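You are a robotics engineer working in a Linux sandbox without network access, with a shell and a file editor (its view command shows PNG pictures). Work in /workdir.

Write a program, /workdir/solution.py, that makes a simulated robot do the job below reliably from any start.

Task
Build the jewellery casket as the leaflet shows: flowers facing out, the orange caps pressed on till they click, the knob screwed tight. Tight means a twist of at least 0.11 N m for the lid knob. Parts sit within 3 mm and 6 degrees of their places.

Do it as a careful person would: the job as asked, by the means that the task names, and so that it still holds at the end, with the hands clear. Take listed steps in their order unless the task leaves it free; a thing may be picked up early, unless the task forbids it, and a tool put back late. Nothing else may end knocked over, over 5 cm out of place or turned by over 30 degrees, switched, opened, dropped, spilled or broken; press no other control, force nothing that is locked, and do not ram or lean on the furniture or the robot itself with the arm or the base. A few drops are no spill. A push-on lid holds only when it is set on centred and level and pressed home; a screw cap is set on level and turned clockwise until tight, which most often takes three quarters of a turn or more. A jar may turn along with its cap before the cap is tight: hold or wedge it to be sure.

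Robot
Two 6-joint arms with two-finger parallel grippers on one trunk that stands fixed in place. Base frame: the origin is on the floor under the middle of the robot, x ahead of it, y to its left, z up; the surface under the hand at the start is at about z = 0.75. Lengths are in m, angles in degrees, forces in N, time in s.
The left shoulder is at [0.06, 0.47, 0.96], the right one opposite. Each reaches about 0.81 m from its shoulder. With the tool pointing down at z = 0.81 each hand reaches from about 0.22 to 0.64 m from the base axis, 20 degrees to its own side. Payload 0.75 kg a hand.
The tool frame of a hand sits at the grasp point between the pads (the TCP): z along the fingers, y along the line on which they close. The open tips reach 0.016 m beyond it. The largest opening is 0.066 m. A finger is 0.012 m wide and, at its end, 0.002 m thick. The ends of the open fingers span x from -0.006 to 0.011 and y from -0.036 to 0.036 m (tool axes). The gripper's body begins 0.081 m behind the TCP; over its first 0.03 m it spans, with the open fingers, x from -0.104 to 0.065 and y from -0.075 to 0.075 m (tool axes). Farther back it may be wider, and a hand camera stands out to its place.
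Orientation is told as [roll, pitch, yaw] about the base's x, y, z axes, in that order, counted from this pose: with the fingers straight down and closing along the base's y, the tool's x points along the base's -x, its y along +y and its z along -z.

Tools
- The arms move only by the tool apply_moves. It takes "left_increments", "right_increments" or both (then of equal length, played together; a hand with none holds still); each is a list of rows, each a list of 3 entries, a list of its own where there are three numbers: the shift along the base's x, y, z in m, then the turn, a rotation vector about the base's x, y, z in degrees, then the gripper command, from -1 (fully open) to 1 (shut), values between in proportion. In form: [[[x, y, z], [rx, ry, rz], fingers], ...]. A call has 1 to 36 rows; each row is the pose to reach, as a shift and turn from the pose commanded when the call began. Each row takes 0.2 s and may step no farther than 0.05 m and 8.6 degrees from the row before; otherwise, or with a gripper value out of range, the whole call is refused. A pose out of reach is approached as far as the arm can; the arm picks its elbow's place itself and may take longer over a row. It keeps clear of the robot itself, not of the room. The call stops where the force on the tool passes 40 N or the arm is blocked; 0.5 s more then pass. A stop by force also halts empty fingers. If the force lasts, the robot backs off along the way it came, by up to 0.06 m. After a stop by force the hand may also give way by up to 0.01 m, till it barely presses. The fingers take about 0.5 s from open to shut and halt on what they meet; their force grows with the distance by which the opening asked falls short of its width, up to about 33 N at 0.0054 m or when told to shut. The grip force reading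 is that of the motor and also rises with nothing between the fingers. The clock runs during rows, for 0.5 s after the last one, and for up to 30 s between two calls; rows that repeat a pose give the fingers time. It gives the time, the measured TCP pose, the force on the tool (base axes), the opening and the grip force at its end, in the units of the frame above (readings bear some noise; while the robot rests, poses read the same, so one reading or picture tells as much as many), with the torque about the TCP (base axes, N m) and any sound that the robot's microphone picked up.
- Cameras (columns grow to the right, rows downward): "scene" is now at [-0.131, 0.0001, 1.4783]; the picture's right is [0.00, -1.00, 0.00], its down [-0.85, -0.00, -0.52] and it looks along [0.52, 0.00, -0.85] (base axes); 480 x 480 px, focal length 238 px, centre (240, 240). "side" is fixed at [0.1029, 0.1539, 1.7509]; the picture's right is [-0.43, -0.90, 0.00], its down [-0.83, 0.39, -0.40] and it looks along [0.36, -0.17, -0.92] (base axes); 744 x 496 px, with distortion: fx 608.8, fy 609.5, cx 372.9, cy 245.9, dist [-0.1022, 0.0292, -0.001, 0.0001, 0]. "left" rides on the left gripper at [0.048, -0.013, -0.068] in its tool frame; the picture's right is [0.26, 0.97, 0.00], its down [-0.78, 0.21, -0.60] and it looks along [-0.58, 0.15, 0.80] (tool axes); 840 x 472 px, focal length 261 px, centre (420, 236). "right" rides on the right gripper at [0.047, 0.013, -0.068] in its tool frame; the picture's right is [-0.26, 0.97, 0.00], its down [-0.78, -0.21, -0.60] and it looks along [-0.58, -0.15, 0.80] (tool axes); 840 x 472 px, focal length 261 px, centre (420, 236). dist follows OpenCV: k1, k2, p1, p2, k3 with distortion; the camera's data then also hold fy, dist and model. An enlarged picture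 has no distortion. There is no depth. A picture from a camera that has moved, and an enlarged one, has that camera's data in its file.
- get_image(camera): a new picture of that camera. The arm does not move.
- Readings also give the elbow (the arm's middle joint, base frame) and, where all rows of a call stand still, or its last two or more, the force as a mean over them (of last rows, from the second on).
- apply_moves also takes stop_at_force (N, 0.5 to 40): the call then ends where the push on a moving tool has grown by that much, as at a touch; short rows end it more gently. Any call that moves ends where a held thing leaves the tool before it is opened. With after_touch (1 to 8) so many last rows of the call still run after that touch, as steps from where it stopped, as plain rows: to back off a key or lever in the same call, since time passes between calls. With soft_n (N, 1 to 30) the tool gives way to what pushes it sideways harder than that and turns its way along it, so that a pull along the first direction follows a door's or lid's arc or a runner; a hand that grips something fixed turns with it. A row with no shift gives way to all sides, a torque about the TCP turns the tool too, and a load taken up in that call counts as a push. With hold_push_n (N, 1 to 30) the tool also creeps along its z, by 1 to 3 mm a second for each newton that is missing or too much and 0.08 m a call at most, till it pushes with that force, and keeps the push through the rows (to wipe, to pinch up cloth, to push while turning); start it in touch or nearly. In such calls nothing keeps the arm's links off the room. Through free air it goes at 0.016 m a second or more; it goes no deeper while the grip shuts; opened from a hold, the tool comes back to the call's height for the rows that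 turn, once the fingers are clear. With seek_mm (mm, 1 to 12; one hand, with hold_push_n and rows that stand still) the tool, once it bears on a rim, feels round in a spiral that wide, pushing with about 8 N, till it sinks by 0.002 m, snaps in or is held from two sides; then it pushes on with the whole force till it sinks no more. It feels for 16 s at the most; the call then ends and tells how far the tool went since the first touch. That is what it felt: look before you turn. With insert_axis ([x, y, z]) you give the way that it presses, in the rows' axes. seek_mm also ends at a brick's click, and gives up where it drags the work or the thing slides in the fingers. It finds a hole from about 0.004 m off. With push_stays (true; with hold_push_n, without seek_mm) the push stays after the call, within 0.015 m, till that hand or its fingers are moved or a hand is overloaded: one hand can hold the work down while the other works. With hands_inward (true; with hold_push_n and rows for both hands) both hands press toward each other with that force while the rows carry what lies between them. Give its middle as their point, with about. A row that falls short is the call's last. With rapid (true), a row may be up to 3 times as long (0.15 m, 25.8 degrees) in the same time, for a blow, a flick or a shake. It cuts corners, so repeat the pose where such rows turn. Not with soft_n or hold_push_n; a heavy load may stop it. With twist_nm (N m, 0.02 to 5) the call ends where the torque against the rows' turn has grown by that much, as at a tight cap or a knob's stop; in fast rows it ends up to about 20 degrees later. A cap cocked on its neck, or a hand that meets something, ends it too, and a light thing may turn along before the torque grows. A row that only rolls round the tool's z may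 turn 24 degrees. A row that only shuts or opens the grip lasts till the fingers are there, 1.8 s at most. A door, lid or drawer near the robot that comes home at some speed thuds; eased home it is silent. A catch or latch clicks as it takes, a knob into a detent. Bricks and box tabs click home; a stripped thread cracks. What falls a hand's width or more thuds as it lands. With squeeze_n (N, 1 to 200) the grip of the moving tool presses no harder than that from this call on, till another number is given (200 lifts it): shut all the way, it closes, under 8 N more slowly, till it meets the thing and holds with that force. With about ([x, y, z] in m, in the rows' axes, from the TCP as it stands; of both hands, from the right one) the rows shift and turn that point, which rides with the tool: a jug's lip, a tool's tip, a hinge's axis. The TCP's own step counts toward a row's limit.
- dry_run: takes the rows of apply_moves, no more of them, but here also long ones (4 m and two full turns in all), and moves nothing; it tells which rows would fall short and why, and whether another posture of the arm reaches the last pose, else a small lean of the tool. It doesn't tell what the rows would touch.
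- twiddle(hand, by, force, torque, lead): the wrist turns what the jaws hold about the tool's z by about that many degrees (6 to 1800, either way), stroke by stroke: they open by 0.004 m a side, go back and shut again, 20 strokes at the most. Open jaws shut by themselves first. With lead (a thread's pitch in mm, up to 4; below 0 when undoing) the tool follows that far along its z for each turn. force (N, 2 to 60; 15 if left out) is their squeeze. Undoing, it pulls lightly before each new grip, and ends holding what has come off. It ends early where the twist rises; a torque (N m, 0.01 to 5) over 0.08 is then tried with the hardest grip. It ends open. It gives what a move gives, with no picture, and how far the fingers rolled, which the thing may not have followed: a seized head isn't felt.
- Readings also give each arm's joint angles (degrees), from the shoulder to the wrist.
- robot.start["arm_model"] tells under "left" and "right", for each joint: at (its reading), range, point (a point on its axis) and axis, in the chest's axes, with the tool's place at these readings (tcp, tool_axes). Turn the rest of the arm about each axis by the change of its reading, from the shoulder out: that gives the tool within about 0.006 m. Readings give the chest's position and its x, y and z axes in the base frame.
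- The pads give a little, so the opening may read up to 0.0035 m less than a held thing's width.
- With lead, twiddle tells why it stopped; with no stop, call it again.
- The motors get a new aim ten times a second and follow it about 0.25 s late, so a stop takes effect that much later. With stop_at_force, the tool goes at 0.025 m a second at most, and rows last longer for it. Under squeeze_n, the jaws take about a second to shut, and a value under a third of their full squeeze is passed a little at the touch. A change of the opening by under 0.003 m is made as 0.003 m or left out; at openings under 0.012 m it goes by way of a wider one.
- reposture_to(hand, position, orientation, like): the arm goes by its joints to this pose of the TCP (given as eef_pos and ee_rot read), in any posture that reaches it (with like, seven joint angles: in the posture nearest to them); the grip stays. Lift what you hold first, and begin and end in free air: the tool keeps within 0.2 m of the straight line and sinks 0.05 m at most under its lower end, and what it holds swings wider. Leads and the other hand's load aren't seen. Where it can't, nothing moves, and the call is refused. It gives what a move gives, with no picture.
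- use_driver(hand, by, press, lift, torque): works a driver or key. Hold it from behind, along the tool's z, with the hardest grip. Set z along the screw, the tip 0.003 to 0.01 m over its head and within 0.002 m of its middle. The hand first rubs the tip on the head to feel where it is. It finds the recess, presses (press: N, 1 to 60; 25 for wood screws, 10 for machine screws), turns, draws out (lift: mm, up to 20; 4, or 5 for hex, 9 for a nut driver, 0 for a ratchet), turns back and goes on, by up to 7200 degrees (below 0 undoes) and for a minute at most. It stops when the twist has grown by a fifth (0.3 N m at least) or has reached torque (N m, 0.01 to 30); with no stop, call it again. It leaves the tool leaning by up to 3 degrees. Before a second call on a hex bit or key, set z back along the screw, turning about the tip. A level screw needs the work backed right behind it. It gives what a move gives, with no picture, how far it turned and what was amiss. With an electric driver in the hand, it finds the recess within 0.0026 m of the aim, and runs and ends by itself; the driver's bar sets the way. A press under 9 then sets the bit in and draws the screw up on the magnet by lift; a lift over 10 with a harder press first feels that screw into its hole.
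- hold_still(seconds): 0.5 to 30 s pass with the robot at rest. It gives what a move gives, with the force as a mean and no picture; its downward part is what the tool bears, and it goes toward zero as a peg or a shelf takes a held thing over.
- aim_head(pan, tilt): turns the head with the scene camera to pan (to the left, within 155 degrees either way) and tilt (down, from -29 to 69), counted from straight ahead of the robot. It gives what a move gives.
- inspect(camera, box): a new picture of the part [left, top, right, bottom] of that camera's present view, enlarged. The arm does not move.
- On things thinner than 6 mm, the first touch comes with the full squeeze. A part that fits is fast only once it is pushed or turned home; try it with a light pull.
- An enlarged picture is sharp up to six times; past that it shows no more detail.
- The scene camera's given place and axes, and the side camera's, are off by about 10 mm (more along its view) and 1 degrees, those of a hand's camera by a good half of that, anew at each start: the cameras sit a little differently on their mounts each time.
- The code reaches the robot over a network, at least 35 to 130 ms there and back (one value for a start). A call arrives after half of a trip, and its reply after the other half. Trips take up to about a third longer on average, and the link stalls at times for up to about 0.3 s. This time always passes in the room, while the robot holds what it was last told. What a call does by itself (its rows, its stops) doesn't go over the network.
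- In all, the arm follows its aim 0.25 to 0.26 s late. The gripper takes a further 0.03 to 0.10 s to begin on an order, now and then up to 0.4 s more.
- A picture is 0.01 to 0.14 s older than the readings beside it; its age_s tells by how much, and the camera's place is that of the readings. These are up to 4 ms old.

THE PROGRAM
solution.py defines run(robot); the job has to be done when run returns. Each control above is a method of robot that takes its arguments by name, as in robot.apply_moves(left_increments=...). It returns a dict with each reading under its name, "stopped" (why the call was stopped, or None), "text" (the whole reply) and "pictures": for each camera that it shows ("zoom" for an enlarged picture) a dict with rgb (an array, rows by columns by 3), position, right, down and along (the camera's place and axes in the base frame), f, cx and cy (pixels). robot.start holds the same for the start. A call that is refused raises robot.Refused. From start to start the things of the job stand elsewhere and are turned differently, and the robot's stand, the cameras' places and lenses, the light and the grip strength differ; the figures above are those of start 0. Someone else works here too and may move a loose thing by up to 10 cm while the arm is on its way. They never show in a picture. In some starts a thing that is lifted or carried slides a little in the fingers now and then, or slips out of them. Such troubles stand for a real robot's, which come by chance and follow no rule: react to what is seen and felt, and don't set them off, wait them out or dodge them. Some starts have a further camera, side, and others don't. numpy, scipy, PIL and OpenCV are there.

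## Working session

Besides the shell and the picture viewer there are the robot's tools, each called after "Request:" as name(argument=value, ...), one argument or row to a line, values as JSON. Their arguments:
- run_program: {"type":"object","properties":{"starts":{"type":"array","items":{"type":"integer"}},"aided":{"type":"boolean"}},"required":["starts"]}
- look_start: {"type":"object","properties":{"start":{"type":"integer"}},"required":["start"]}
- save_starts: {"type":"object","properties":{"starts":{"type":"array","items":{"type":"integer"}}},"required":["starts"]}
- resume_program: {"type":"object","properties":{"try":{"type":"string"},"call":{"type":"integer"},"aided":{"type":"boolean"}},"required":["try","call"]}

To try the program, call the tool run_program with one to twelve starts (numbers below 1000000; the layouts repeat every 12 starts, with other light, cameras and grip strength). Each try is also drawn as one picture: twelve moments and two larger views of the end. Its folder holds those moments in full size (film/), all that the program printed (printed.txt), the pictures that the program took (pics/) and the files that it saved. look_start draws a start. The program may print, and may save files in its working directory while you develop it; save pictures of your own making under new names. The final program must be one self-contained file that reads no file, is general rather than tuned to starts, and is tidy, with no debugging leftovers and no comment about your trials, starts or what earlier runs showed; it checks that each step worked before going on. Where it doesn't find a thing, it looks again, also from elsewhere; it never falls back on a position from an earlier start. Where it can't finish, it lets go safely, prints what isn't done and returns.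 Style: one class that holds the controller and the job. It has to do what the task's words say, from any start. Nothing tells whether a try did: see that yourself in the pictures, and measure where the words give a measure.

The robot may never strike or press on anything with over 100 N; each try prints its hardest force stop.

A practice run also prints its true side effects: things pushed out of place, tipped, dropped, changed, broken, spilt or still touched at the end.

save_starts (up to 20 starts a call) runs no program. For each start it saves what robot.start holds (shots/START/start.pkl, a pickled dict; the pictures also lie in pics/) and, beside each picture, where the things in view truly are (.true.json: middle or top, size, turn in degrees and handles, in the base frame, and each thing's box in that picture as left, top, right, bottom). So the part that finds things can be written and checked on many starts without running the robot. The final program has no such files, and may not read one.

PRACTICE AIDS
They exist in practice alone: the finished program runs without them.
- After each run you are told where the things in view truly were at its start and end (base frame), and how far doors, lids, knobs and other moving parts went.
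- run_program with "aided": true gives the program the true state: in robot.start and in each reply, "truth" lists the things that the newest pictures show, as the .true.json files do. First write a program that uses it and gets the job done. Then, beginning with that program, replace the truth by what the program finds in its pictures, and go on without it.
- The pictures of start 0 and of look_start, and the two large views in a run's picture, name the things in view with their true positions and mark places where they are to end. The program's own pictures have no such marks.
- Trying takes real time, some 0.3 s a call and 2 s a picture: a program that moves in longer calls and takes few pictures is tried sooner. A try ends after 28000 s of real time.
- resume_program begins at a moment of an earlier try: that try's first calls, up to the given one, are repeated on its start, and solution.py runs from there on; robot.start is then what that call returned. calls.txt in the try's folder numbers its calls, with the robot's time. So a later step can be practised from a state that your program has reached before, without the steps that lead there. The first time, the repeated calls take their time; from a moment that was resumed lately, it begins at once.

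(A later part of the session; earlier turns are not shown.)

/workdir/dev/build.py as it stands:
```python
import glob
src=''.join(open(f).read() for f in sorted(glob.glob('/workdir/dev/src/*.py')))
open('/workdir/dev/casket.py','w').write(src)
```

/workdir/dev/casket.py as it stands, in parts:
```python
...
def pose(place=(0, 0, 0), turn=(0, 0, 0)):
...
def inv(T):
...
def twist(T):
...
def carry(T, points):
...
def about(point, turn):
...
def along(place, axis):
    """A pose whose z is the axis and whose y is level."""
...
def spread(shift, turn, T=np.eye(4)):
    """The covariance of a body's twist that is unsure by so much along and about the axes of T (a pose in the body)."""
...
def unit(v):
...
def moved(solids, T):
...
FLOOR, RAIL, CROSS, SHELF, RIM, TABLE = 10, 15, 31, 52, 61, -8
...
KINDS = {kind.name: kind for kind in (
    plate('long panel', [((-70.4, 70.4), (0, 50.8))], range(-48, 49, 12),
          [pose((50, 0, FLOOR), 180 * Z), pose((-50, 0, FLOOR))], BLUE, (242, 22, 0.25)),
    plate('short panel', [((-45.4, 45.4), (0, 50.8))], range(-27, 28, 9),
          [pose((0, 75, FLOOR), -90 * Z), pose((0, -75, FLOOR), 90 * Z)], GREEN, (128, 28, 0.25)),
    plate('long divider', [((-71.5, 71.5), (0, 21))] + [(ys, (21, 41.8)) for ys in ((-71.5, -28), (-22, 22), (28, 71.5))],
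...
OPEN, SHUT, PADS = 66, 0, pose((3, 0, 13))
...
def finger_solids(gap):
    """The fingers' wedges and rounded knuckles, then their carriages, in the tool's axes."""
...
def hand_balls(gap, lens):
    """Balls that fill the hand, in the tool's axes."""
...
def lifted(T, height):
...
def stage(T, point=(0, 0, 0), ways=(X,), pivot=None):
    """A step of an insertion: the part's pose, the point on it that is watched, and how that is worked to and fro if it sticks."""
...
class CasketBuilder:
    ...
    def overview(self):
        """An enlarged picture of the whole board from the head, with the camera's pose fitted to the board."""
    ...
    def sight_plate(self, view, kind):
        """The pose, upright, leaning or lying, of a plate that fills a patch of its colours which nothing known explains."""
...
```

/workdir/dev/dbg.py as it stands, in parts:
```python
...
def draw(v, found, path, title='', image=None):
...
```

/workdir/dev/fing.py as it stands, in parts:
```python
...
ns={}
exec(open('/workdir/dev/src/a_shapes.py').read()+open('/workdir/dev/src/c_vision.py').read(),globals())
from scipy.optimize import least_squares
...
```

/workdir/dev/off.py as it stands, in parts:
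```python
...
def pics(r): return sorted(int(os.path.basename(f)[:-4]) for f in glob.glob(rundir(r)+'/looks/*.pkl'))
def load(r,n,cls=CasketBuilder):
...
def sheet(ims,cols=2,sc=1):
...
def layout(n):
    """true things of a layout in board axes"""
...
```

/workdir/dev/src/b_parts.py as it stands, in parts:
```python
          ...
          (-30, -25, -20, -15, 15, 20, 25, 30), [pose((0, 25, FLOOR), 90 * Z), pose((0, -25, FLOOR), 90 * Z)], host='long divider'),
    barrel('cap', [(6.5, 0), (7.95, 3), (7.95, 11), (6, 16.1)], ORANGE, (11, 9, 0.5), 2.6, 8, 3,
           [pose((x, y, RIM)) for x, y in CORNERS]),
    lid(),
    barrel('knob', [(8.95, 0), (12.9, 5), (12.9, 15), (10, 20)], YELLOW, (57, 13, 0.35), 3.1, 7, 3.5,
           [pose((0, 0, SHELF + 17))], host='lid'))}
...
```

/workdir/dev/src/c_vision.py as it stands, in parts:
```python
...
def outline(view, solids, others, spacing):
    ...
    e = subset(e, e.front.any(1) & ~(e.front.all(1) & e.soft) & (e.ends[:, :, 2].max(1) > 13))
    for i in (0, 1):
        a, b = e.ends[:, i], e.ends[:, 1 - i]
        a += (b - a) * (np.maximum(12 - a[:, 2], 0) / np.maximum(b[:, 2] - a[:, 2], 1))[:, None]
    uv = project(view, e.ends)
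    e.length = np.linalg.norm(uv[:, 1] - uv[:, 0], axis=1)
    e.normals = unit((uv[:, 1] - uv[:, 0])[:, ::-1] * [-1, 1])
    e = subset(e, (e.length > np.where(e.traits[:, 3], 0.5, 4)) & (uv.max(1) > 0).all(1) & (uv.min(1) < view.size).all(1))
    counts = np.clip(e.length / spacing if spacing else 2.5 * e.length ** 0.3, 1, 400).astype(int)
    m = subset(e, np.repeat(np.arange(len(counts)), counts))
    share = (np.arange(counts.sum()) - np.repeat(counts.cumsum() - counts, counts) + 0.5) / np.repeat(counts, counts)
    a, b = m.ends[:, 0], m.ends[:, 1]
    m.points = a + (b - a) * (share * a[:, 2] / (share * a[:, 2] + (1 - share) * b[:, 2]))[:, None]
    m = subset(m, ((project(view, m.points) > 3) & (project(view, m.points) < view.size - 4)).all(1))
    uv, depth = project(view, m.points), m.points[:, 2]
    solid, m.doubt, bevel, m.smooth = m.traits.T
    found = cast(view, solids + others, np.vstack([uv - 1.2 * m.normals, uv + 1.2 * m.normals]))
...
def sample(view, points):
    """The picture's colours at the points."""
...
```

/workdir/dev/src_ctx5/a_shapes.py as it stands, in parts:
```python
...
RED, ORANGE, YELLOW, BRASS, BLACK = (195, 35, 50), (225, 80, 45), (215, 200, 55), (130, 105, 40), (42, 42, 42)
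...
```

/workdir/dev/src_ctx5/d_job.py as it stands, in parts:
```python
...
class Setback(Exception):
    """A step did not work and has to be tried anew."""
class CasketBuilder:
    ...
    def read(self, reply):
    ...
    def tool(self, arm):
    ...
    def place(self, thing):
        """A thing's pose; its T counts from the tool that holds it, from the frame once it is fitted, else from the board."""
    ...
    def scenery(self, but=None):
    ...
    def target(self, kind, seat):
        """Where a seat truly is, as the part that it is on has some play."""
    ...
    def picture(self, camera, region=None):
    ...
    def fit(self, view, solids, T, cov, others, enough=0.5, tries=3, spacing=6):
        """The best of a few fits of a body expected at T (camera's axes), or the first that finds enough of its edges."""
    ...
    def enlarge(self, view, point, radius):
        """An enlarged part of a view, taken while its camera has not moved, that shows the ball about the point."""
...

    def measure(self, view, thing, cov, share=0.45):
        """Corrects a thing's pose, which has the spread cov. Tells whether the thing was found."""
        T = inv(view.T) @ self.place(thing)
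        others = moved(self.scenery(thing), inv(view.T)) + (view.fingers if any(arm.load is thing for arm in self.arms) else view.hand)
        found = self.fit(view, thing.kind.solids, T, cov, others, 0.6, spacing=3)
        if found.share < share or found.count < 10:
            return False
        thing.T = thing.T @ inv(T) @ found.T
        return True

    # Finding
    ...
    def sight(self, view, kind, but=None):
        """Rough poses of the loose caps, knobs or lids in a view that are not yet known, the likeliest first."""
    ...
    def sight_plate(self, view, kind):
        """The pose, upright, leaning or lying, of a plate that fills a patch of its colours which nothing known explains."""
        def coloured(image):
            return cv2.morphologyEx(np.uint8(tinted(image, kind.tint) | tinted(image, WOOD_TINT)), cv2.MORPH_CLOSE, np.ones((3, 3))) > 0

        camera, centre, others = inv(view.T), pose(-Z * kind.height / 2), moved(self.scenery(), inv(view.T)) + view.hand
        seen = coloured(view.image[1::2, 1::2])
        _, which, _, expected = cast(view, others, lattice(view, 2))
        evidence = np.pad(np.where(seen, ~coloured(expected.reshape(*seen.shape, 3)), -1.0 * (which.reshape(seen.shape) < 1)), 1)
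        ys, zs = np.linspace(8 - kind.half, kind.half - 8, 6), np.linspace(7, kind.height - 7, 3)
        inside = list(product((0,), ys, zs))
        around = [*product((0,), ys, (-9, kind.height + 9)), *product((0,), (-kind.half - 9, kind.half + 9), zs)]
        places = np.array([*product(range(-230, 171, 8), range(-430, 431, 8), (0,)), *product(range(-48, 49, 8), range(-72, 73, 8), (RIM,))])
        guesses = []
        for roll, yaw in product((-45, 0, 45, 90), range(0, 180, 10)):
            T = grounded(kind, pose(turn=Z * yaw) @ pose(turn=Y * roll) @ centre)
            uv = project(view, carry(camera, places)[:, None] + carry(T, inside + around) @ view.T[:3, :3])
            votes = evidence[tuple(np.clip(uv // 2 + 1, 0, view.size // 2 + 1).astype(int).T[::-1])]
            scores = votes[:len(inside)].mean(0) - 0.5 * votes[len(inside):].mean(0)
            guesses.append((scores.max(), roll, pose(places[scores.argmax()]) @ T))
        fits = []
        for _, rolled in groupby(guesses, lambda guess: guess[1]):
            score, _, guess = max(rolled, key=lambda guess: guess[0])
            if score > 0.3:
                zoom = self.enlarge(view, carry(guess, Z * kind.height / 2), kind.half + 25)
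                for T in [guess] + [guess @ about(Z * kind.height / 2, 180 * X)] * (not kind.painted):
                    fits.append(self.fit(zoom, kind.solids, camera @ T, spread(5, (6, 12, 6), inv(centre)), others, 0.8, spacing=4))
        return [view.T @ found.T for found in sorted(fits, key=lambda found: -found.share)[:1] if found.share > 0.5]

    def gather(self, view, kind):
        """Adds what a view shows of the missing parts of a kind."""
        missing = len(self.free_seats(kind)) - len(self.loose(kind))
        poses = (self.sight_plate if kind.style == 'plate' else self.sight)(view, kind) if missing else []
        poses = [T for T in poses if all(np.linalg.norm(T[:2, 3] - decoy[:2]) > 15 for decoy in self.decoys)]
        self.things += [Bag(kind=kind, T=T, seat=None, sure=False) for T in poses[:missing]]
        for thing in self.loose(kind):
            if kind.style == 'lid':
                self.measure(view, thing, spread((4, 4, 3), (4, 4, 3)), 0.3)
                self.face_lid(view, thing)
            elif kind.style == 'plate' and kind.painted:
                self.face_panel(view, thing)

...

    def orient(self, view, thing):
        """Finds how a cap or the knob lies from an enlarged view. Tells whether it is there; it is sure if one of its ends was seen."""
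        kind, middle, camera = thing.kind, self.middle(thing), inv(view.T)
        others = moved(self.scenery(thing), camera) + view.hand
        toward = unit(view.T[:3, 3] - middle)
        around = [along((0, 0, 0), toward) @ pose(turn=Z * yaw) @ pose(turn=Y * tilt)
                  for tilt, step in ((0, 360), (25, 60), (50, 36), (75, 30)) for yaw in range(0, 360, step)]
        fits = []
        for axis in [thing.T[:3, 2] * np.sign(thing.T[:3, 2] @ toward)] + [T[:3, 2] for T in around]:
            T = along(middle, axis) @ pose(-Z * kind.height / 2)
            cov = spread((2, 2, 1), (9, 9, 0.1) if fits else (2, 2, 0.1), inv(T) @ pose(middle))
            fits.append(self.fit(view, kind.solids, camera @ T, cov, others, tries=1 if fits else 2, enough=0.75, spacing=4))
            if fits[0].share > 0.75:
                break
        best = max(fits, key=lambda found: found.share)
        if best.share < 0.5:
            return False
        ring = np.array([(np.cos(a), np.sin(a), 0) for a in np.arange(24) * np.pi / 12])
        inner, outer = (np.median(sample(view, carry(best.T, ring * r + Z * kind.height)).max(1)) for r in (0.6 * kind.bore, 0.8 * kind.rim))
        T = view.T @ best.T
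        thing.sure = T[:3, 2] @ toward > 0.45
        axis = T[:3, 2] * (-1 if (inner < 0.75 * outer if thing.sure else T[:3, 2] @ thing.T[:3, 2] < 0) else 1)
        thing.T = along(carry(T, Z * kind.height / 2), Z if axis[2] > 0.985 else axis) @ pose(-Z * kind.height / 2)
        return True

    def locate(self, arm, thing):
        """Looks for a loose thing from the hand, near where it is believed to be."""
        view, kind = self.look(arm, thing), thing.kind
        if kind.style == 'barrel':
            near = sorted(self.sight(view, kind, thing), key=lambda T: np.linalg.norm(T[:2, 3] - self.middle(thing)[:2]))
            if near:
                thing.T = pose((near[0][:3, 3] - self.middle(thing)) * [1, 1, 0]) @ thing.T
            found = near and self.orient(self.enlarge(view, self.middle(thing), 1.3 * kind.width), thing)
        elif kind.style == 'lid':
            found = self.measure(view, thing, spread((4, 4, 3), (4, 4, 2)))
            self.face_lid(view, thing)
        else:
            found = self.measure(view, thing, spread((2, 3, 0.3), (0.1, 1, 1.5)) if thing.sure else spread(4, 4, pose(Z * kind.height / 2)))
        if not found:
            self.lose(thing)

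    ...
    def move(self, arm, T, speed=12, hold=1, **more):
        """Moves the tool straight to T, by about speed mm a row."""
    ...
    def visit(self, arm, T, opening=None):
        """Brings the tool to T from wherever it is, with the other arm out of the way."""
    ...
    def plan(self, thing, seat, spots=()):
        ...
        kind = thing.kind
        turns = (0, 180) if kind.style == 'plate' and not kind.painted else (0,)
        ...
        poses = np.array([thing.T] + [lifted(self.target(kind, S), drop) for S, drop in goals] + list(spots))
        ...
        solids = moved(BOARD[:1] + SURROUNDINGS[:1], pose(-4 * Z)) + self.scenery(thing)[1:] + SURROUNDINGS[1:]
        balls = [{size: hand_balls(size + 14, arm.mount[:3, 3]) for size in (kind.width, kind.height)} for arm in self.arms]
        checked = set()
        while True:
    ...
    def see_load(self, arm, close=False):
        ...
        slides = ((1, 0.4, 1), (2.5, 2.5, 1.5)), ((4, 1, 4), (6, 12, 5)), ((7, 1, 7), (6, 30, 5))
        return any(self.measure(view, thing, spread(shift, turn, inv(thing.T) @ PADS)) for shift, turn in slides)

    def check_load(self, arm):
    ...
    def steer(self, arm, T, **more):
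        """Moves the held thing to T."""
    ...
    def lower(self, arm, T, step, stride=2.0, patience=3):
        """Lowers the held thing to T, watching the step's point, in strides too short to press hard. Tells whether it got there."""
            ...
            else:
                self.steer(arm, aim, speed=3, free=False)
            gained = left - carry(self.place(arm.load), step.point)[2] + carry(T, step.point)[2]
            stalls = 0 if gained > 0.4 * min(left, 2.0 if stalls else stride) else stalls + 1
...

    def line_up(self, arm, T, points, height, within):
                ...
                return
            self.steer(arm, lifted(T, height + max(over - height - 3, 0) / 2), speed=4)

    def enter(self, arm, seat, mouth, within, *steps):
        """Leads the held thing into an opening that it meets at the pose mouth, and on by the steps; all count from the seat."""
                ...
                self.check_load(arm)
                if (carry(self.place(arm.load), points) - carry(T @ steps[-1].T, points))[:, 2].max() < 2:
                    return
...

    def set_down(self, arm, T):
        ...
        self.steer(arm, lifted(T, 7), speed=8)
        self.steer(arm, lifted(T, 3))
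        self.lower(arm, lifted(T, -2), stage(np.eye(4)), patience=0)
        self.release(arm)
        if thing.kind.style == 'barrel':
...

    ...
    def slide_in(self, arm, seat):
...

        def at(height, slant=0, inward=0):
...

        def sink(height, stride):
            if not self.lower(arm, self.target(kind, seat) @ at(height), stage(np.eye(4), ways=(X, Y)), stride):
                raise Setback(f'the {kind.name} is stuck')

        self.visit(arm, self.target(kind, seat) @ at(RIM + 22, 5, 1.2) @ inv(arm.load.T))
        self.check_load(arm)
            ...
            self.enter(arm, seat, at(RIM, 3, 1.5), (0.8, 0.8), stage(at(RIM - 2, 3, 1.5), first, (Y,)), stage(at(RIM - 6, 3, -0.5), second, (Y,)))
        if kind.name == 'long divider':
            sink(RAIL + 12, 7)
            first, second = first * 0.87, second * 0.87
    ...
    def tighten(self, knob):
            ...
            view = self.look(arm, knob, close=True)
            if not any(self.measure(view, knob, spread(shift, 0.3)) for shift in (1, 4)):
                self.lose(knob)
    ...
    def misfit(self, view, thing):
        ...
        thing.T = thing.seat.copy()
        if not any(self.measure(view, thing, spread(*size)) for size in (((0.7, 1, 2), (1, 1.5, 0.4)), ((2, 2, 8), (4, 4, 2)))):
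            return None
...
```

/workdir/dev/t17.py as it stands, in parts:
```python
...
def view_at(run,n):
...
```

View /tmp/s.png

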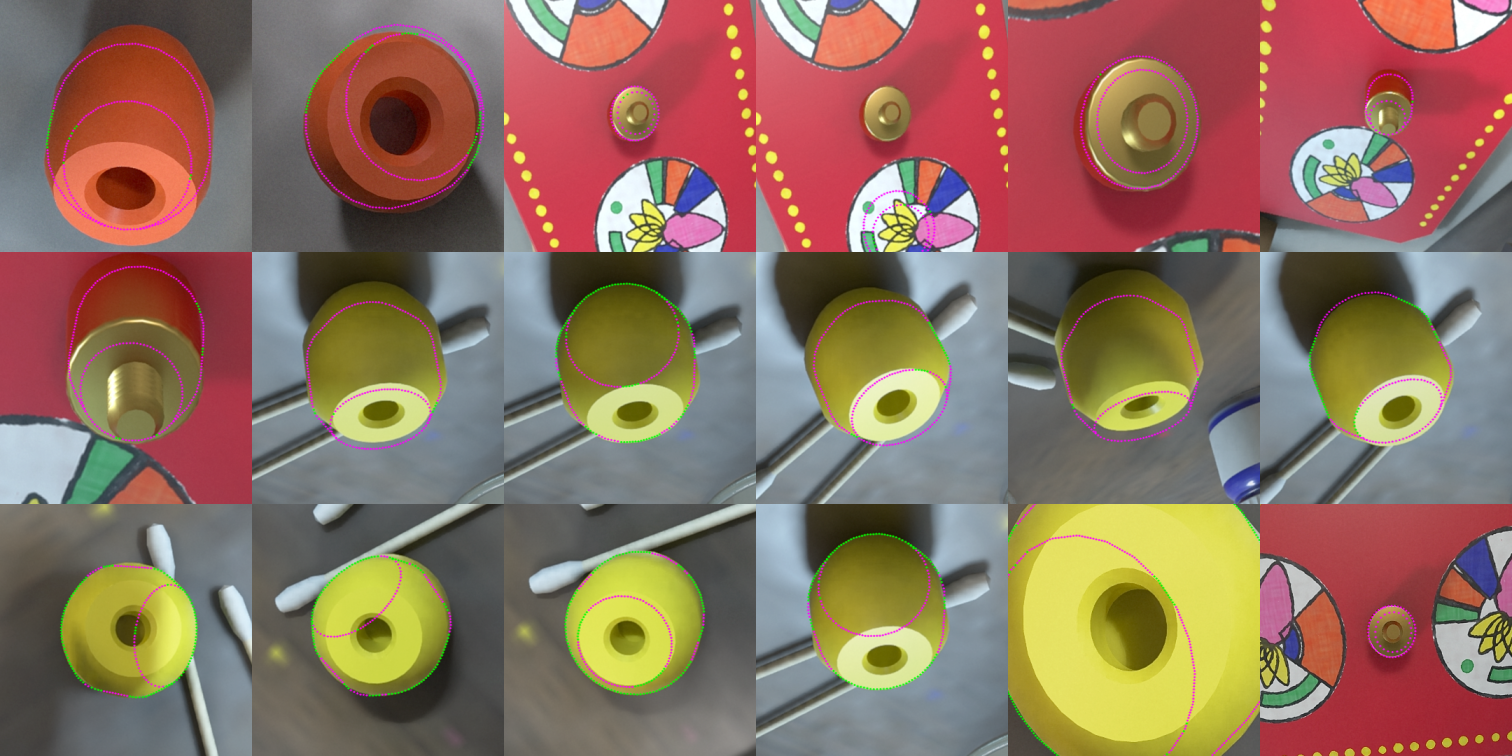

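```bash
cd /workdir/dev; cp -r src src_ctx6; python3 - <<'E'
import re
p='src/d_job.py'; s=open(p).read()
a=s.index('    def orient(self, view, thing):'); b=s.index('    def locate(self, arm, thing):')
new='''    def orient(self, view, thing):
        """Finds how a cap or the knob lies from an enlarged view. Tells whether it is there; it is sure if one of its ends was seen."""
        kind, middle, camera = thing.kind, self.middle(thing), inv(view.T)
        others, sightline = moved(self.scenery(thing), camera) + view.hand, along(middle, unit(view.T[:3, 3] - middle))
        ring = np.array([(np.cos(a), np.sin(a), 0) for a in np.arange(24) * np.pi / 12])

        def attempt(axis, depth, turn):
            T = along(middle, axis) @ pose(-Z * kind.height / 2)
            cov = spread((1.5, 1.5, depth), 0, inv(T) @ sightline) + spread(0, (turn, turn, 0.1), pose(Z * kind.height / 2))
            found = self.fit(view, kind.solids, camera @ T, cov, others, 0.8, 2, 4)
            found.facing = -unit(carry(found.T, Z * kind.height / 2)) @ found.T[:3, 2]
            end = Z * kind.height * (found.facing > 0)
            inner, outer = (np.median(sample(view, carry(found.T, ring * r + end)).max(1)) for r in (0.6 * kind.bore, 0.8 * kind.rim))
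            found.share -= 0.3 * (abs(found.facing) > 0.45 and (inner < 0.75 * outer) != (found.facing < 0))
            return found

        best = attempt(thing.T[:3, 2], 1.2, 2)
        around = [(sightline @ pose(turn=Z * yaw) @ pose(turn=Y * tilt))[:3, 2]
                  for tilt, step in ((0, 360), (25, 60), (50, 36), (75, 30)) for yaw in range(0, 360, step)]
        for axis, end in product([Z, *around], (1, -1)):
            if best.share < 0.85:
                best = max(best, attempt(axis * end, 4, 9), key=lambda found: found.share)
        if best.share < 0.6:
            return False
        T, thing.sure = view.T @ best.T, abs(best.facing) > 0.45
        axis = T[:3, 2] * (1 if thing.sure else np.sign(T[:3, 2] @ thing.T[:3, 2]))
        thing.T = along(carry(T, Z * kind.height / 2), Z if axis[2] > 0.985 else axis) @ pose(-Z * kind.height / 2)
        return True

'''
open(p,'w').write(s[:a]+new+s[b:])
E
python3 build.py; cat > t32.py <<'E'
from t17 import *
ims=[]
for r,ns,kn in (('011_start9',(22,28),'cap'),('020_start14',(629,670,674,679,692,696,701,711,720),'knob'),('011_start2',(21,),'knob'),('011_start2',(50,56),'cap')):
  for n in ns:
    b,d=load(r,n)
    b,arm,v=view_at(r,n); v.gain=1; v.hand=moved(finger_solids(arm.gap),inv(arm.mount)); b.things=[t for t in b.things if t.kind.style!='barrel']
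    kind=KINDS[kn]
    P=b.sight(v,kind)
    if not P: continue
    th=Bag(kind=kind,T=P[0],seat=None,sure=False); b.things.append(th); t0=time.time(); ok=b.orient(v,th)
    f=b.fit(v,kind.solids,inv(v.T)@th.T,spread(.1,.1),v.hand,tries=1,spacing=4)
    print(r,n,kind.name,ok,th.sure,th.T[:3,2],b.middle(th).round(1),P[0][:3,3].round(),round(f.share,2),round(time.time()-t0,1)); ims.append(draw(v,f,None)[60:420,240:600])
sheet(ims[:18],5,.7)
E
time python3 t32.py
```

```text
011_start9 22 cap True True [-0.43  0.02 -0.9 ] [-120.8 -401.9    3.1] [-119. -402.   -8.] 0.91 0.5
011_start9 28 cap True True [-0.45  0.04 -0.89] [-119.8 -401.9    2.5] [-121. -401.   -8.] 0.72 10.2
020_start14 629 knob True True [ 0.01 -0.   -1.  ] [ 154.7 -346.1    5.5] [ 160. -351.   -8.] 0.98 0.3
020_start14 670 knob True True [ 0.01 -0.01 -1.  ] [ 154.2 -345.8    5.1] [ 159. -350.   -8.] 0.98 0.3
020_start14 674 knob True True [ 0.01 -0.01 -1.  ] [ 154.4 -346.1    5.3] [ 159. -349.   -8.] 0.98 0.3
020_start14 679 knob True True [ 0.  0. -1.] [ 152.4 -345.3    3.6] [ 159. -341.   -8.] 0.97 0.3
020_start14 692 knob True True [ 0.01 -0.01 -1.  ] [ 152.7 -346.     3.8] [ 156. -348.   -8.] 0.98 0.3
020_start14 696 knob True True [-0. -0. -1.] [ 153.1 -345.     5.5] [ 154. -345.   -8.] 0.89 0.3
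020_start14 701 knob True True [ 0.  0. -1.] [ 153.4 -345.9    5.6] [ 153. -344.   -8.] 0.88 0.3
020_start14 711 knob True True [ 0.  0. -1.] [ 153.6 -346.3    5.5] [ 152. -344.   -8.] 0.93 0.3
020_start14 720 knob True True [ 0.01 -0.01 -1.  ] [ 153.2 -346.3    4.7] [ 157. -350.   -8.] 0.98 0.3
011_start2 21 knob True True [ 0.01 -0.   -1.  ] [ 153.4 -345.8    6.5] [ 152. -347.   -8.] 0.93 0.5
011_start2 50 cap True True [0. 0. 1.] [ -98.9 -154.9    8. ] [ -99. -155.   -0.] 0.98 0.1
011_start2 56 cap True True [0. 0. 1.] [ -98.9 -154.4    7.5] [ -99. -154.   -0.] 0.98 0.1
real	0m14.898s
user	0m16.610s
sys	0m0.677s
```

View /tmp/s.png

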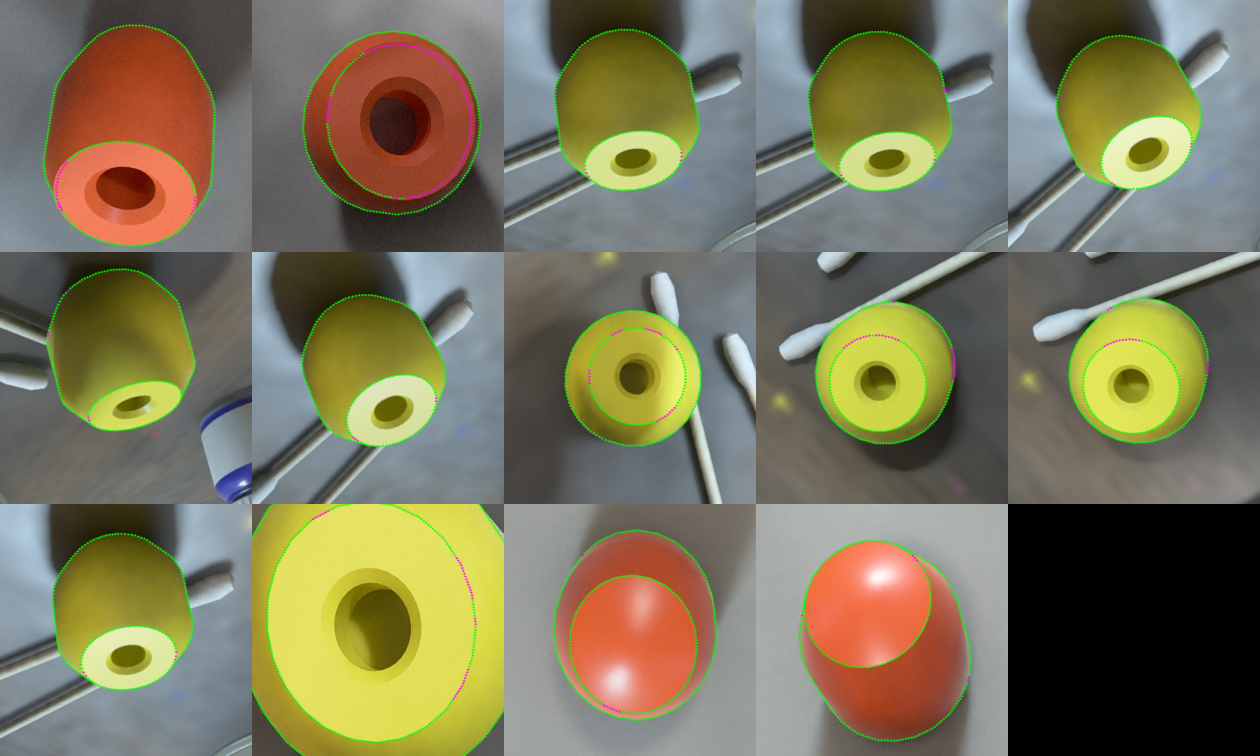

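```bash
cd /workdir/dev; python3 -c "
from off import *
for n in (9,2):
    F,L=layout(n)
    for x in L:
        if 'cap' in x[0] or 'knob' in x[0]: print(n,x)
"
```

```text
9 ('corner cap', array([-186., -167.,    9.]), -28.0, 0)
9 ('corner cap', array([ 129., -251.,    0.]), 10.0, 90)
9 ('corner cap', array([ -44., -345.,    9.]), -4.0, 0)
9 ('corner cap', array([-121., -402.,    1.]), -3.0, 152)
9 ('lid knob', array([-177., -121.,   11.]), 180.0, 0)
2 ('corner cap', array([ -99., -155.,    9.]), -41.0, 0)
2 ('corner cap', array([-128., -219.,    9.]), 9.0, 0)
2 ('corner cap', array([ -64., -140.,    9.]), -27.0, 0)
2 ('corner cap', array([-131., -277.,    9.]), 127.0, 0)
2 ('lid knob', array([ 153., -345.,    3.]), 62.0, 180)
```

```bash
cd /workdir/dev
python3 - <<'E'
p='src/b_parts.py'
import os
for p in ('src/a_shapes.py','src/b_parts.py'):
    s=open(p).read()
    s=s.replace("[(6.5, 0), (7.95, 3), (7.95, 11), (6, 16.1)], ORANGE, (11, 9, 0.5), 2.6, 8, 3,","[(6.8, 0), (8, 3), (8, 11), (6, 16.1)], ORANGE, (11, 9, 0.5), 2.6, 8, 2.5,")
    s=s.replace("[(8.95, 0), (12.9, 5), (12.9, 15), (10, 20)], YELLOW, (57, 13, 0.35), 3.1, 7, 3.5,","[(9, 0), (13, 5), (13, 15), (10, 20)], YELLOW, (57, 13, 0.35), 3.1, 7, 3,")
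    open(p,'w').write(s)
E
python3 build.py; python3 t32.py; cat t9.py; cat cl.py
```

```text
011_start9 22 cap True True [-0.45  0.02 -0.89] [-120.4 -401.9    1.5] [-119. -402.   -8.] 0.99 0.5
011_start9 28 cap True True [-0.46  0.02 -0.89] [-120.3 -401.7    1.3] [-121. -401.   -8.] 0.92 0.5
020_start14 629 knob True True [ 0.01 -0.   -1.  ] [ 155.  -346.3    5.3] [ 160. -351.   -8.] 0.99 0.3
020_start14 670 knob True True [ 0.01 -0.   -1.  ] [ 154.5 -346.     4.9] [ 159. -350.   -8.] 0.98 0.3
020_start14 674 knob True True [ 0.01 -0.01 -1.  ] [ 154.7 -346.3    5. ] [ 159. -349.   -8.] 0.99 0.3
020_start14 679 knob True True [ 0.  0. -1.] [ 152.7 -345.1    3.5] [ 159. -341.   -8.] 0.97 0.3
020_start14 692 knob True True [ 0.01 -0.01 -1.  ] [ 153.  -346.3    3.5] [ 156. -348.   -8.] 0.99 0.3
020_start14 696 knob True True [-0. -0. -1.] [ 153.2 -345.     4.5] [ 154. -345.   -8.] 0.91 0.3
020_start14 701 knob True True [ 0.  0. -1.] [ 153.4 -345.7    4.7] [ 153. -344.   -8.] 0.89 0.3
020_start14 711 knob True True [ 0.  0. -1.] [ 153.4 -346.     4.7] [ 152. -344.   -8.] 0.92 0.3
020_start14 720 knob True True [ 0.01 -0.01 -1.  ] [ 153.5 -346.5    4.4] [ 157. -350.   -8.] 0.98 0.3
011_start2 21 knob True True [ 0.01 -0.   -1.  ] [ 153.4 -345.7    5.8] [ 152. -347.   -8.] 0.93 0.5
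011_start2 50 cap True True [0. 0. 1.] [ -98.9 -154.9    7.6] [ -99. -155.   -0.] 0.98 0.1
011_start2 56 cap True True [0. 0. 1.] [ -98.7 -154.4    7.2] [ -99. -154.   -0.] 0.97 0.1
import pickle,time,json,glob,sys
from casket import *
np.set_printoptions(precision=0,suppress=True,linewidth=200)
for n in map(int,sys.argv[1].split(',')):
    s=pickle.load(open(f'../shots/{n}/start.pkl','rb')); b=CasketBuilder(Bag(start=s))
    tr={}
    for f in glob.glob(f'../shots/{n}/pics/*.true.json'):
        for x in json.load(open(f))['things']: tr[(x['name'],tuple(x['centre']))]=x
    t=list(tr.values()); F=[np.array(x['centre']) for x in t if x['name']=='casket frame'][0]*1e3; F[2]=758
    b.belief[:2]=F[:2]
    for x in t:
        k={'painted lid':'lid','corner cap':'cap','lid knob':'knob'}.get(x['name'])
        if k:
            k=KINDS[k]; T=pose(np.array(x['centre'])*1e3-F,Z*(x['yaw']+90))@pose(turn=Y*x['tilt']*(k.name!='lid'))@pose(-Z*k.height/2)
            b.things.append(Bag(kind=k,T=T,seat=None,sure=True))
    out=[]; t0=time.time()
    for kind in KINDS.values():
        while b.free_seats(kind):
            seat=max([(b.best_leg(kind,S),S) for S in b.free_seats(kind)],key=lambda p:p[0].cost if p[0] else 0)[1]
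            for hop in range(5):
                leg=b.best_leg(kind,seat)
                if leg is None:
                    out.append(f'NONE-{kind.name}{seat[:2,3]}'); th=(b.loose(kind)+[Bag(kind=kind)])[0]; th.T=th.seat=seat
                    if not any(th is t for t in b.things): b.things.append(th)
                    break
                th=leg.thing; l=[np.degrees(np.arcsin((T@leg.grip)[2,0])) for T in (th.T,leg.to)]
                out.append(f"{kind.name.replace('long ','L').replace('short ','S')[:4]}:{leg.arm.name[0]}{l[0]:.0f}"+(f'/{l[1]:.0f}' if abs(l[0]-l[1])>1 else '')+(f'd{leg.drop}' if leg.drop else '')+(f'({leg.cost:.0f})' if leg.cost>3 else '')+('>' if leg.seat is None else ''))
                th.T=leg.to
                if leg.seat is not None: th.T=th.seat=leg.seat; break
                if kind.style=='barrel':
                    ax=th.T[:3,2]; th.T=grounded(kind,along(b.middle(th),Z if ax[2]>.9 else unit(ax*[1,1,0]))@pose(-Z*kind.height/2))
    print(n,F[:2],' '.join(out),f'{time.time()-t0:.0f}s',flush=True)
from off import *
r,n=sys.argv[1],int(sys.argv[2]); b,d=load(r,n); arm=armof(b,d)
T=b.tool(arm); T=lifted(T,float(sys.argv[3])-b.place(arm.load)[2,3])
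balls=carry_balls(T,hand_balls(arm.gap,arm.mount[:3,3])); sol=b.scenery()+SURROUNDINGS
out=sorted((clearance(balls[i:i+1],[s]),i,k) for i in range(len(balls)) for k,s in enumerate(sol))[:8]
for c,i,k in out: print(round(c,1),hand_balls(arm.gap,arm.mount[:3,3])[i],balls[i,:3],sol[k].corners.min(0),sol[k].corners.max(0))
print(twist(T), np.degrees(np.arcsin(T[2,0])))
```

```bash
cd /workdir/dev; python3 - <<'E'
p='src/d_job.py'; s=open(p).read()
s=s.replace("""        balls = [{size: hand_balls(size + 14, arm.mount[:3, 3]) for size in (kind.width, kind.height)} for arm in self.arms]
""","""        balls = [{size: np.vstack([hand_balls(size + more, arm.mount[:3, 3]) for more in (0, 14)]) for size in (kind.width, kind.height)}
                 for arm in self.arms]
""")
open(p,'w').write(s)
E
python3 build.py; (python3 t9.py 0,1,2,3,4,5 & python3 t9.py 6,7,8,9,10,11; wait)
```

```text
6 [486. 100.] Lpan:l-15 Lpan:l0 Span:r-15(5)> Span:l-25 Span:r35(5)> Span:l-0 Ldiv:l15 Sdiv:r0(4)> Sdiv:l-10 Sdiv:r-10(4)> Sdiv:l-5 cap:l30 cap:l40 cap:r0(3)> cap:l-10 cap:r20 lid:l15 knob:r40(3) 16s
0 [536.  50.] Lpan:l0(10)> Lpan:l40(6) Lpan:l-20 Span:r-20(7)> Span:r35(3) Span:r35(8)> Span:l-20 Ldiv:l30 Sdiv:r0(8)> Sdiv:l-25(4) Sdiv:r-20(6)> Sdiv:l-15 cap:l-30 cap:l40(5) cap:r40(3) cap:r-20 lid:l25 knob:l30 22s
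7 [436. 150.] Lpan:l0 Lpan:l0 Span:l25 Span:l30(4) Ldiv:l15 Sdiv:r0(4)> Sdiv:l-5 Sdiv:r0(4)> Sdiv:l-5 cap:l-10 cap:l-20 cap:l40(4) cap:r30 lid:l10 knob:l0 8s
8 [486.  50.] Lpan:l30 Lpan:l-5 Span:r-5(5)> Span:r30 Span:r-25(4)> Span:l-5 Ldiv:l25 Sdiv:r0(5)> Sdiv:l-15 Sdiv:r0(4)> Sdiv:l-10 cap:l30 cap:l40(3) cap:r30 cap:r10 lid:l25 knob:r40 14s
1 [536. 100.] Lpan:l30(5) Lpan:l-10 Span:r-30(8)> Span:l35(3) Span:r-40(9)> Span:l-10 Ldiv:l25 Sdiv:r-5(5)> Sdiv:l-15 Sdiv:r-25(6)> Sdiv:l-10 cap:r40(5) cap:r-10(4)> cap:l-20 cap:r-20(4)> cap:l0 cap:r-30 lid:l20 knob:l30 42s
2 [486. 100.] Lpan:l-15 Lpan:l0 Span:r-15(5)> Span:l-25 Span:r-30(6)> Span:l-0 Ldiv:l15 Sdiv:r0(4)> Sdiv:l-10 Sdiv:r-10(4)> Sdiv:l-5 cap:l-30 cap:l30 cap:l30 cap:r20 lid:l15 knob:r-50/40(19)> knob:l-60/30 12s
9 [536.   0.] Lpan:l0(16)> Lpan:l-50d5(12) Lpan:l30 Span:r-10(5)> Span:r25 Span:r30(7)> Span:l-25 Ldiv:l35(5) Sdiv:r0(8)> Sdiv:l-25(4) Sdiv:r-25(5) cap:l-40(5) cap:r40(3) cap:r20(16)> cap:r-50/40 cap:r42/-20(17)> cap:r-50/40 lid:l35 knob:r40 38s
10 [436. 150.] Lpan:l0 Lpan:l0 Span:l25 Span:l30(4) Ldiv:l15 Sdiv:r0(4)> Sdiv:l-5 Sdiv:r0(4)> Sdiv:l-5 cap:l-10 cap:l-10 cap:l-20 cap:l-20 lid:l15 knob:r50(4) 8s
3 [436. 200.] Lpan:l0 Lpan:l0 Span:l15 Span:l-25 Ldiv:l15 Sdiv:r0(4)> Sdiv:l-5 Sdiv:r-10(4)> Sdiv:l-5 cap:l-10 cap:l0 cap:l20 cap:r-10(3)> cap:l0 lid:l10 knob:l10 10s
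4 [436.   0.] Lpan:l30 Lpan:l-5 Span:r0(3)> Span:l-5 Span:r-5 Ldiv:l-10 Sdiv:r-15(3) Sdiv:r-15 cap:r-10 cap:l30 cap:r30 cap:r0 lid:l25 knob:r20 5s
11 [486.   0.] Lpan:l30(7) Lpan:l-15 Span:r0(4)> Span:l-15 Span:r-5(5) Ldiv:l30 Sdiv:r0(5)> Sdiv:l-15 Sdiv:r-15 cap:l40(3) cap:r30 cap:r20 cap:r-10 lid:l25 knob:r30 13s
5 [436. 100.] Lpan:l-5 Lpan:l0 Span:l30(5) Span:r-20(4)> Span:l-15 Ldiv:l15 Sdiv:r0(4)> Sdiv:l-5 Sdiv:r0(4)> Sdiv:l-5 cap:l-20 cap:l-10 cap:l40(3) cap:r40(5) lid:l5 knob:l-20 9s
```

```bash
cd /workdir/dev; python3 - <<'E'
p='src/d_job.py'; s=open(p).read()
def rep(a,b,n=1):
    global s
    assert s.count(a)==n,(a,s.count(a))
    s=s.replace(a,b)
rep('''    def measure(self, view, thing, cov, share=0.45):
        """Corrects a thing's pose, which has the spread cov. Tells whether the thing was found."""
''','''    def measure(self, view, thing, *spreads, share=0.45):
        """Corrects a thing's pose within the first of some growing spreads that explains the picture. Tells whether the thing was found."""
''')
rep('''        found = self.fit(view, thing.kind.solids, T, cov, others, 0.6, spacing=3)
        if found.share < share or found.count < 10:
            return False
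        thing.T = thing.T @ inv(T) @ found.T
        return True
''','''        best = Bag(share=-1)
        for cov in spreads:
            if best.share < 0.72:
                found = self.fit(view, thing.kind.solids, T, cov, others, 0.65, spacing=3)
                best = found if found.share > best.share + 0.08 else best
        if best.share < share or best.count < 10:
            return False
        thing.T = thing.T @ inv(T) @ best.T
        return True
''')
rep("self.measure(view, thing, spread((4, 4, 3), (4, 4, 3)), 0.3)","self.measure(view, thing, spread((4, 4, 3), (4, 4, 3)), share=0.3)")
rep("return any(self.measure(view, thing, spread(shift, turn, inv(thing.T) @ PADS)) for shift, turn in slides)",
    "return self.measure(view, thing, *[spread(shift, turn, inv(thing.T) @ PADS) for shift, turn in slides])")
rep("if not any(self.measure(view, knob, spread(shift, 0.3)) for shift in (1, 4)):","if not self.measure(view, knob, spread(1, 0.3), spread(4, 0.3)):")
rep("if not any(self.measure(view, thing, spread(*size)) for size in (((0.7, 1, 2), (1, 1.5, 0.4)), ((2, 2, 8), (4, 4, 2)))):",
    "if not self.measure(view, thing, spread((0.7, 1, 2), (1, 1.5, 0.4)), spread((2, 2, 8), (4, 4, 2))):")
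rep("""            found = self.measure(view, thing, spread((2, 3, 0.3), (0.1, 1, 1.5)) if thing.sure else spread(4, 4, pose(Z * kind.height / 2)))
""","""            cov = spread((2, 3, 0.3), (0.1, 1, 1.5)) if thing.sure else spread(4, 4, pose(Z * kind.height / 2))
            found = self.measure(view, thing, cov, share=0.6)
""")
rep("""                self.steer(arm, aim, speed=3, free=False)
""","""                self.steer(arm, aim, speed=3, hold=3, free=False)
""")
rep("self.steer(arm, lifted(T, height + max(over - height - 3, 0) / 2), speed=4)","self.steer(arm, lifted(T, height + max(over - height - 3, 0) / 2), speed=4, hold=3)")
rep("""        self.steer(arm, lifted(T, 3))
        self.lower(arm, lifted(T, -2), stage(np.eye(4)), patience=0)
""","""        self.steer(arm, lifted(T, 3), hold=3)
        self.lower(arm, lifted(T, -14), stage(np.eye(4)), 4, 0)
        self.move(arm, self.tool(arm), free=False)
""")
rep("[:, 2].max() < 2:","[:, 2].max() < 2.5:")
a=s.index("        self.visit(arm, self.target(kind, seat) @ at(RIM + 22, 5, 1.2)"); b=s.index("        if kind.name == 'long divider':\n            sink(RAIL")
s=s[:a]+'''        inward, within, ways = (1.5, (0.3, 0.7), (X,)) if kind.painted else (2.2, 0.8, (Y,))
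        self.visit(arm, self.target(kind, seat) @ at(RIM + 22, 8.5, inward) @ inv(arm.load.T))
        self.check_load(arm)
        self.enter(arm, seat, at(RIM, 8.5, inward), within, stage(at(RIM - 4, 8.5, inward), first, ways),
                   *[stage(at(RIM - depth, slant, -1.5), second, ways, first if kind.painted else None)
                     for depth, slant in ((4, 6.5), (4.5, 5), (5, 3.5), (6, 2))])
'''+s[b:]
rep("""        def sink(height, stride):
            if not self.lower(arm, self.target(kind, seat) @ at(height), stage(np.eye(4), ways=(X, Y)), stride):
                raise Setback(f'the {kind.name} is stuck')
""","""        def sink(height, stride):
            self.lower(arm, self.target(kind, seat) @ at(height), stage(np.eye(4), ways=(X, Y)), stride)
            if self.place(arm.load)[2, 3] > max(height + 1, FLOOR + 16):
                raise Setback(f'the {kind.name} is stuck')
""")
open(p,'w').write(s)
E
python3 build.py; ls t*.py | tr '\n' ' '; grep -l sight_plate t*.py; grep -n "measure\|locate" ../runs/020_start21/log.txt | head -5; grep -n -B1 -A3 "> locate" ../runs/020_start1[234]/log.txt | grep -E "fit[0-9]" | wc -l
```

```text
t1.py t10.py t11.py t12.py t13.py t14.py t15.py t16.py t17.py t18.py t19.py t2.py t20.py t21.py t22.py t23.py t24.py t25.py t26.py t27.py t28.py t29.py t3.py t30.py t31.py t32.py t4.py t5.py t6.py t7.py t8.py t9.py tr.py 42:  16   38.9      > locate left long panel
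79:  39   80.3      > locate right long panel
186:  90  162.3      > locate left long panel
217: 105  186.4      > locate left long panel
253: 126  227.8      > locate right long panel
97
```

```bash
cd /workdir/dev; cat > t33.py <<'E'
from off import *
from t17 import view_at
import dbg
r,n=sys.argv[1],int(sys.argv[2])
b,d=load(r,n)
print(d['camera'],d['region'],[ (t['name'],np.round(carry(inv(pose(b.belief[:3],b.belief[3]*Z)),np.array(t['centre'])*1e3)),t['yaw'],t['tilt']) for t in d['truth'] if 'long' in t['name']])
print([(t.kind.name,twist(t.T)) for t in b.things if 'long' in t.kind.name])
E
python3 - <<'E'
from off import *
for n in pics('020_start21'):
    if n>85 and n<135:
        b,d=load('020_start21',n); print(n,d['camera'],d['region'],end='; ')
E
python3 t33.py 020_start21 100; python3 ll.py 020_start21 92 112 | cut -c1-200 | head -60
```

```text
88 scene None; 89 scene [113, 107, 365, 359]; 92 left None; 95 left None; 99 scene None; 100 scene [113, 107, 365, 359]; 101 scene [196, 210, 292, 306]; 102 scene [193, 204, 289, 300]; 103 scene [196, 205, 292, 301]; 104 scene [196, 206, 292, 302]; 107 left None; 110 left None; 115 left None; 119 left None; 128 right None; 131 right None; scene [113, 107, 365, 359] [('long painted panel', array([ 72., 231.,  27.]), -90.0, 0), ('long painted panel', array([-156.,    2.,    4.]), 121.0, 90), ('long divider', array([-38., 231.,  23.]), -90.0, 0)]
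[('long panel', array([ 70., 225.,   0.,   0.,   0.,   0.])), ('long divider', array([-40., 225.,   0.,   0.,   0.,   0.]))]
93 play 3 at [-148.3 27.6 75.2] miss [0.3 -0.3 0.8] [-0.2 0.0 -0.1] F [2 -1 3] gap 29.0
95 > lose long panel
95 SETBACK Setback the long panel is not where it was
95 > withdraw left
96 play 5 at [-147.8 26.8 120.0] miss [0.6 -0.9 0.6] [0.0 0.0 -0.1] F [-0 -0 -4] gap 29.0
96 > withdraw right
96 > survey
97 play 29 at [-301.6 557.5 284.3] miss [0.9 2.3 -0.7] [0.1 0.0 0.1] F [4 1 2] gap 29.0
97 > overview
100 < overview view
100 > sight_plate view long panel
104 < sight_plate [T[-175.4 -16.8 -6.1 -17.1 63.6 27.3]]
104 > fit_part long panel
104 > pick {thing=long panel arm=left grip=T[0 56.1 48.5 104.0 104.0 -37.8] to=T[-105 -130 -0 0 0 60] drop=0 cost=15.2 girth=5 seat=None}
105 play 25 at [70.2 280.0 93.1] miss [0.2 -1.1 -0.4] [-0.1 0.2 0.2] F [-10 1 2] gap 66.1
105 > locate left long panel
108 play 3 at [71.0 280.6 72.6] miss [0.8 -0.4 0.0] [-0.3 -0.3 -0.0] F [2 -0 2] gap 29.0
111 play 3 at [70.6 281.5 56.6] miss [0.3 -0.0 -0.1] [-0.0 -0.0 0.2] F [2 -0 2] gap 18.9
111 > settle left T[70.3 281.6 48.7 104.2 104.1 -38.0] speed=4
112 play 3 at [69.7 281.3 48.9] miss [-0.5 -0.2 0.2] [-0.1 0.1 -0.0] F [-6 2 2] gap 18.9
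```

```bash
cd /workdir/dev; cat > t33.py <<'E'
from off import *
r='020_start21'
b,d=load(r,100); w=load(r,99)[1]; z=load(r,101)[1]
seq=[w,d]
class F2(Fake):
    def aim_head(s,**k): return None
    def get_image(s,**k): return seq.pop(0)['reply'] if seq else z['reply']
    inspect=get_image
b.robot=F2(d)
v=b.overview()
ims=[]
of=b.fit
def fit2(view,*a,**k):
    f=of(view,*a,**k); print(round(f.share,2),f.count,twist(v.T@a[1]),twist(v.T@f.T)); ims.append(draw(view,f,None)); return f
b.fit=fit2
t0=time.time(); print([twist(T) for T in b.sight_plate(v,KINDS['long panel'])],time.time()-t0)
sheet(ims,4,.5)
E
python3 t33.py
```

```text
0.8 82 [-174.45    2.98    1.77   11.78  -43.95   28.43] [-177.36  -17.7     3.09   17.78  -25.86   32.58]
0.49 75 [-174.   -6.    0.   -0.   -0.   20.] [-176.35   -8.7     2.32   -8.84   15.04   26.69]
0.41 56 [-189.55  -14.98    1.77  -11.78   43.95   28.43] [-176.84   -9.47   -7.69   -6.56   21.45   29.58]
0.96 23 [-180.    -18.7     2.5   -23.51   87.75   23.51] [-175.8   -16.77   -6.57  -16.82   63.15   27.34]
[array([-175.8 ,  -16.77,   -6.57,  -16.82,   63.15,   27.34])] 1.5967984199523926
```

View /tmp/s.png

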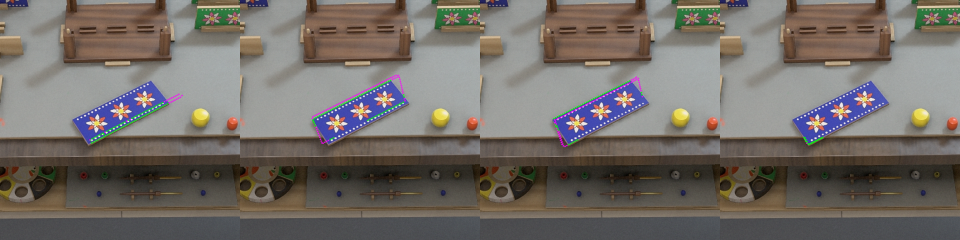

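```bash
cd /workdir/dev; python3 - <<'E'
p='src/d_job.py'; s=open(p).read()
def rep(a,b,n=1):
    global s
    assert s.count(a)==n,(a,s.count(a))
    s=s.replace(a,b)
rep("others = moved(self.scenery(thing), inv(view.T)) + (view.fingers","others = moved(self.scenery(thing)[1:], inv(view.T)) + (view.fingers")
rep("""            score, _, guess = max(rolled, key=lambda guess: guess[0])
            if score > 0.3:
                zoom = self.enlarge(view, carry(guess, Z * kind.height / 2), kind.half + 25)
                for T in [guess] + [guess @ about(Z * kind.height / 2, 180 * X)] * (not kind.painted):
                    fits.append(self.fit(zoom, kind.solids, camera @ T, spread(5, (6, 12, 6), inv(centre)), others, 0.8, spacing=4))
        return [view.T @ found.T for found in sorted(fits, key=lambda found: -found.share)[:1] if found.share > 0.5]
""","""            score, roll, guess = max(rolled, key=lambda guess: guess[0])
            if score > 0.3:
                zoom = self.enlarge(view, carry(guess, -centre[:3, 3]), kind.half + 25)
                cov = spread((5, 5, 1.5), (2, 2, 6), inv(guess) @ pose(carry(guess, -centre[:3, 3])))
                cov += spread(0, (0, 12 if roll % 90 else 1, 0), inv(centre))
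                for T in (guess, guess @ about(-centre[:3, 3], 180 * (Z if kind.painted else X))):
                    fits.append(self.fit(zoom, kind.solids, camera @ T, cov, others[1:], 0.8, spacing=4))
        return [view.T @ found.T for found in sorted(fits, key=lambda found: -found.share)[:1] if found.share > 0.55]
""")
rep("counts = np.clip(e.length / spacing if spacing else 2.5 * e.length ** 0.3, 1, 400).astype(int)","",0) if 0 else None
open(p,'w').write(s)
p='src/c_vision.py'; s=open(p).read()
rep("e.length / spacing if spacing else 2.5 * e.length ** 0.3","e.length / spacing")
open(p,'w').write(s)
E
python3 build.py; python3 t33.py; python3 t15.py 020_start21 020_start12 2>&1 | tail -12 | cut -c1-220
```

```text
0.58 89 [-174.45    2.98    1.77   11.78  -43.95   28.43] [-180.09   -7.11   -1.66   10.78  -33.71   30.03]
0.56 88 [-174.45    2.98    1.77   57.99   15.54 -140.  ] [-166.1   -11.99   -0.81   61.02    2.86 -139.91]
0.31 50 [-174.   -6.    0.   -0.   -0.   20.] [-172.86  -10.1    -0.81   -1.31   -3.2    29.34]
0.6 98 [-174.   -6.    0.    0.   -0. -160.] [-167.1     8.35   -0.31    7.94    6.59 -147.26]
0.55 93 [-189.55  -14.98    1.77  -11.78   43.95   28.43] [-178.32  -11.78   -3.62   -8.87   26.28   28.45]
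0.53 91 [-189.55  -14.98    1.77  -57.99  -15.54 -140.  ] [-184.78    3.56   -7.09  -26.68    4.66 -140.27]
0.74 129 [-180.    -18.7     2.5   -23.51   87.75   23.51] [-180.92  -18.22    1.47  -23.57   87.06   25.24]
0.15 25 [-180.    -18.7     2.5  -110.4   -29.58 -110.4 ] [-188.11  -18.53    2.31 -105.12  -29.29  -94.34]
[array([-180.92,  -18.22,    1.47,  -23.57,   87.06,   25.24])] 2.09043288230896
020_start21 lid [-142.  300.   24.] painted lid [-4.5 -2.4  5.1] [ -3.  -3. -77.] -77.0
020_start21 cap [-120. -403.    0.] corner cap [ 0.7 -0.9 -1. ]
020_start21 cap [-187. -167.    8.] corner cap [-1.5  0.3 -1. ]
020_start21 cap [ 129. -250.    0.] corner cap [-0.2  1.   0. ]
020_start21 cap [ -46. -345.    8.] corner cap [-1.8  0.1 -1. ]
020_start21 knob [-178. -121.   10.] lid knob [-1.   0.4 -1. ]
```

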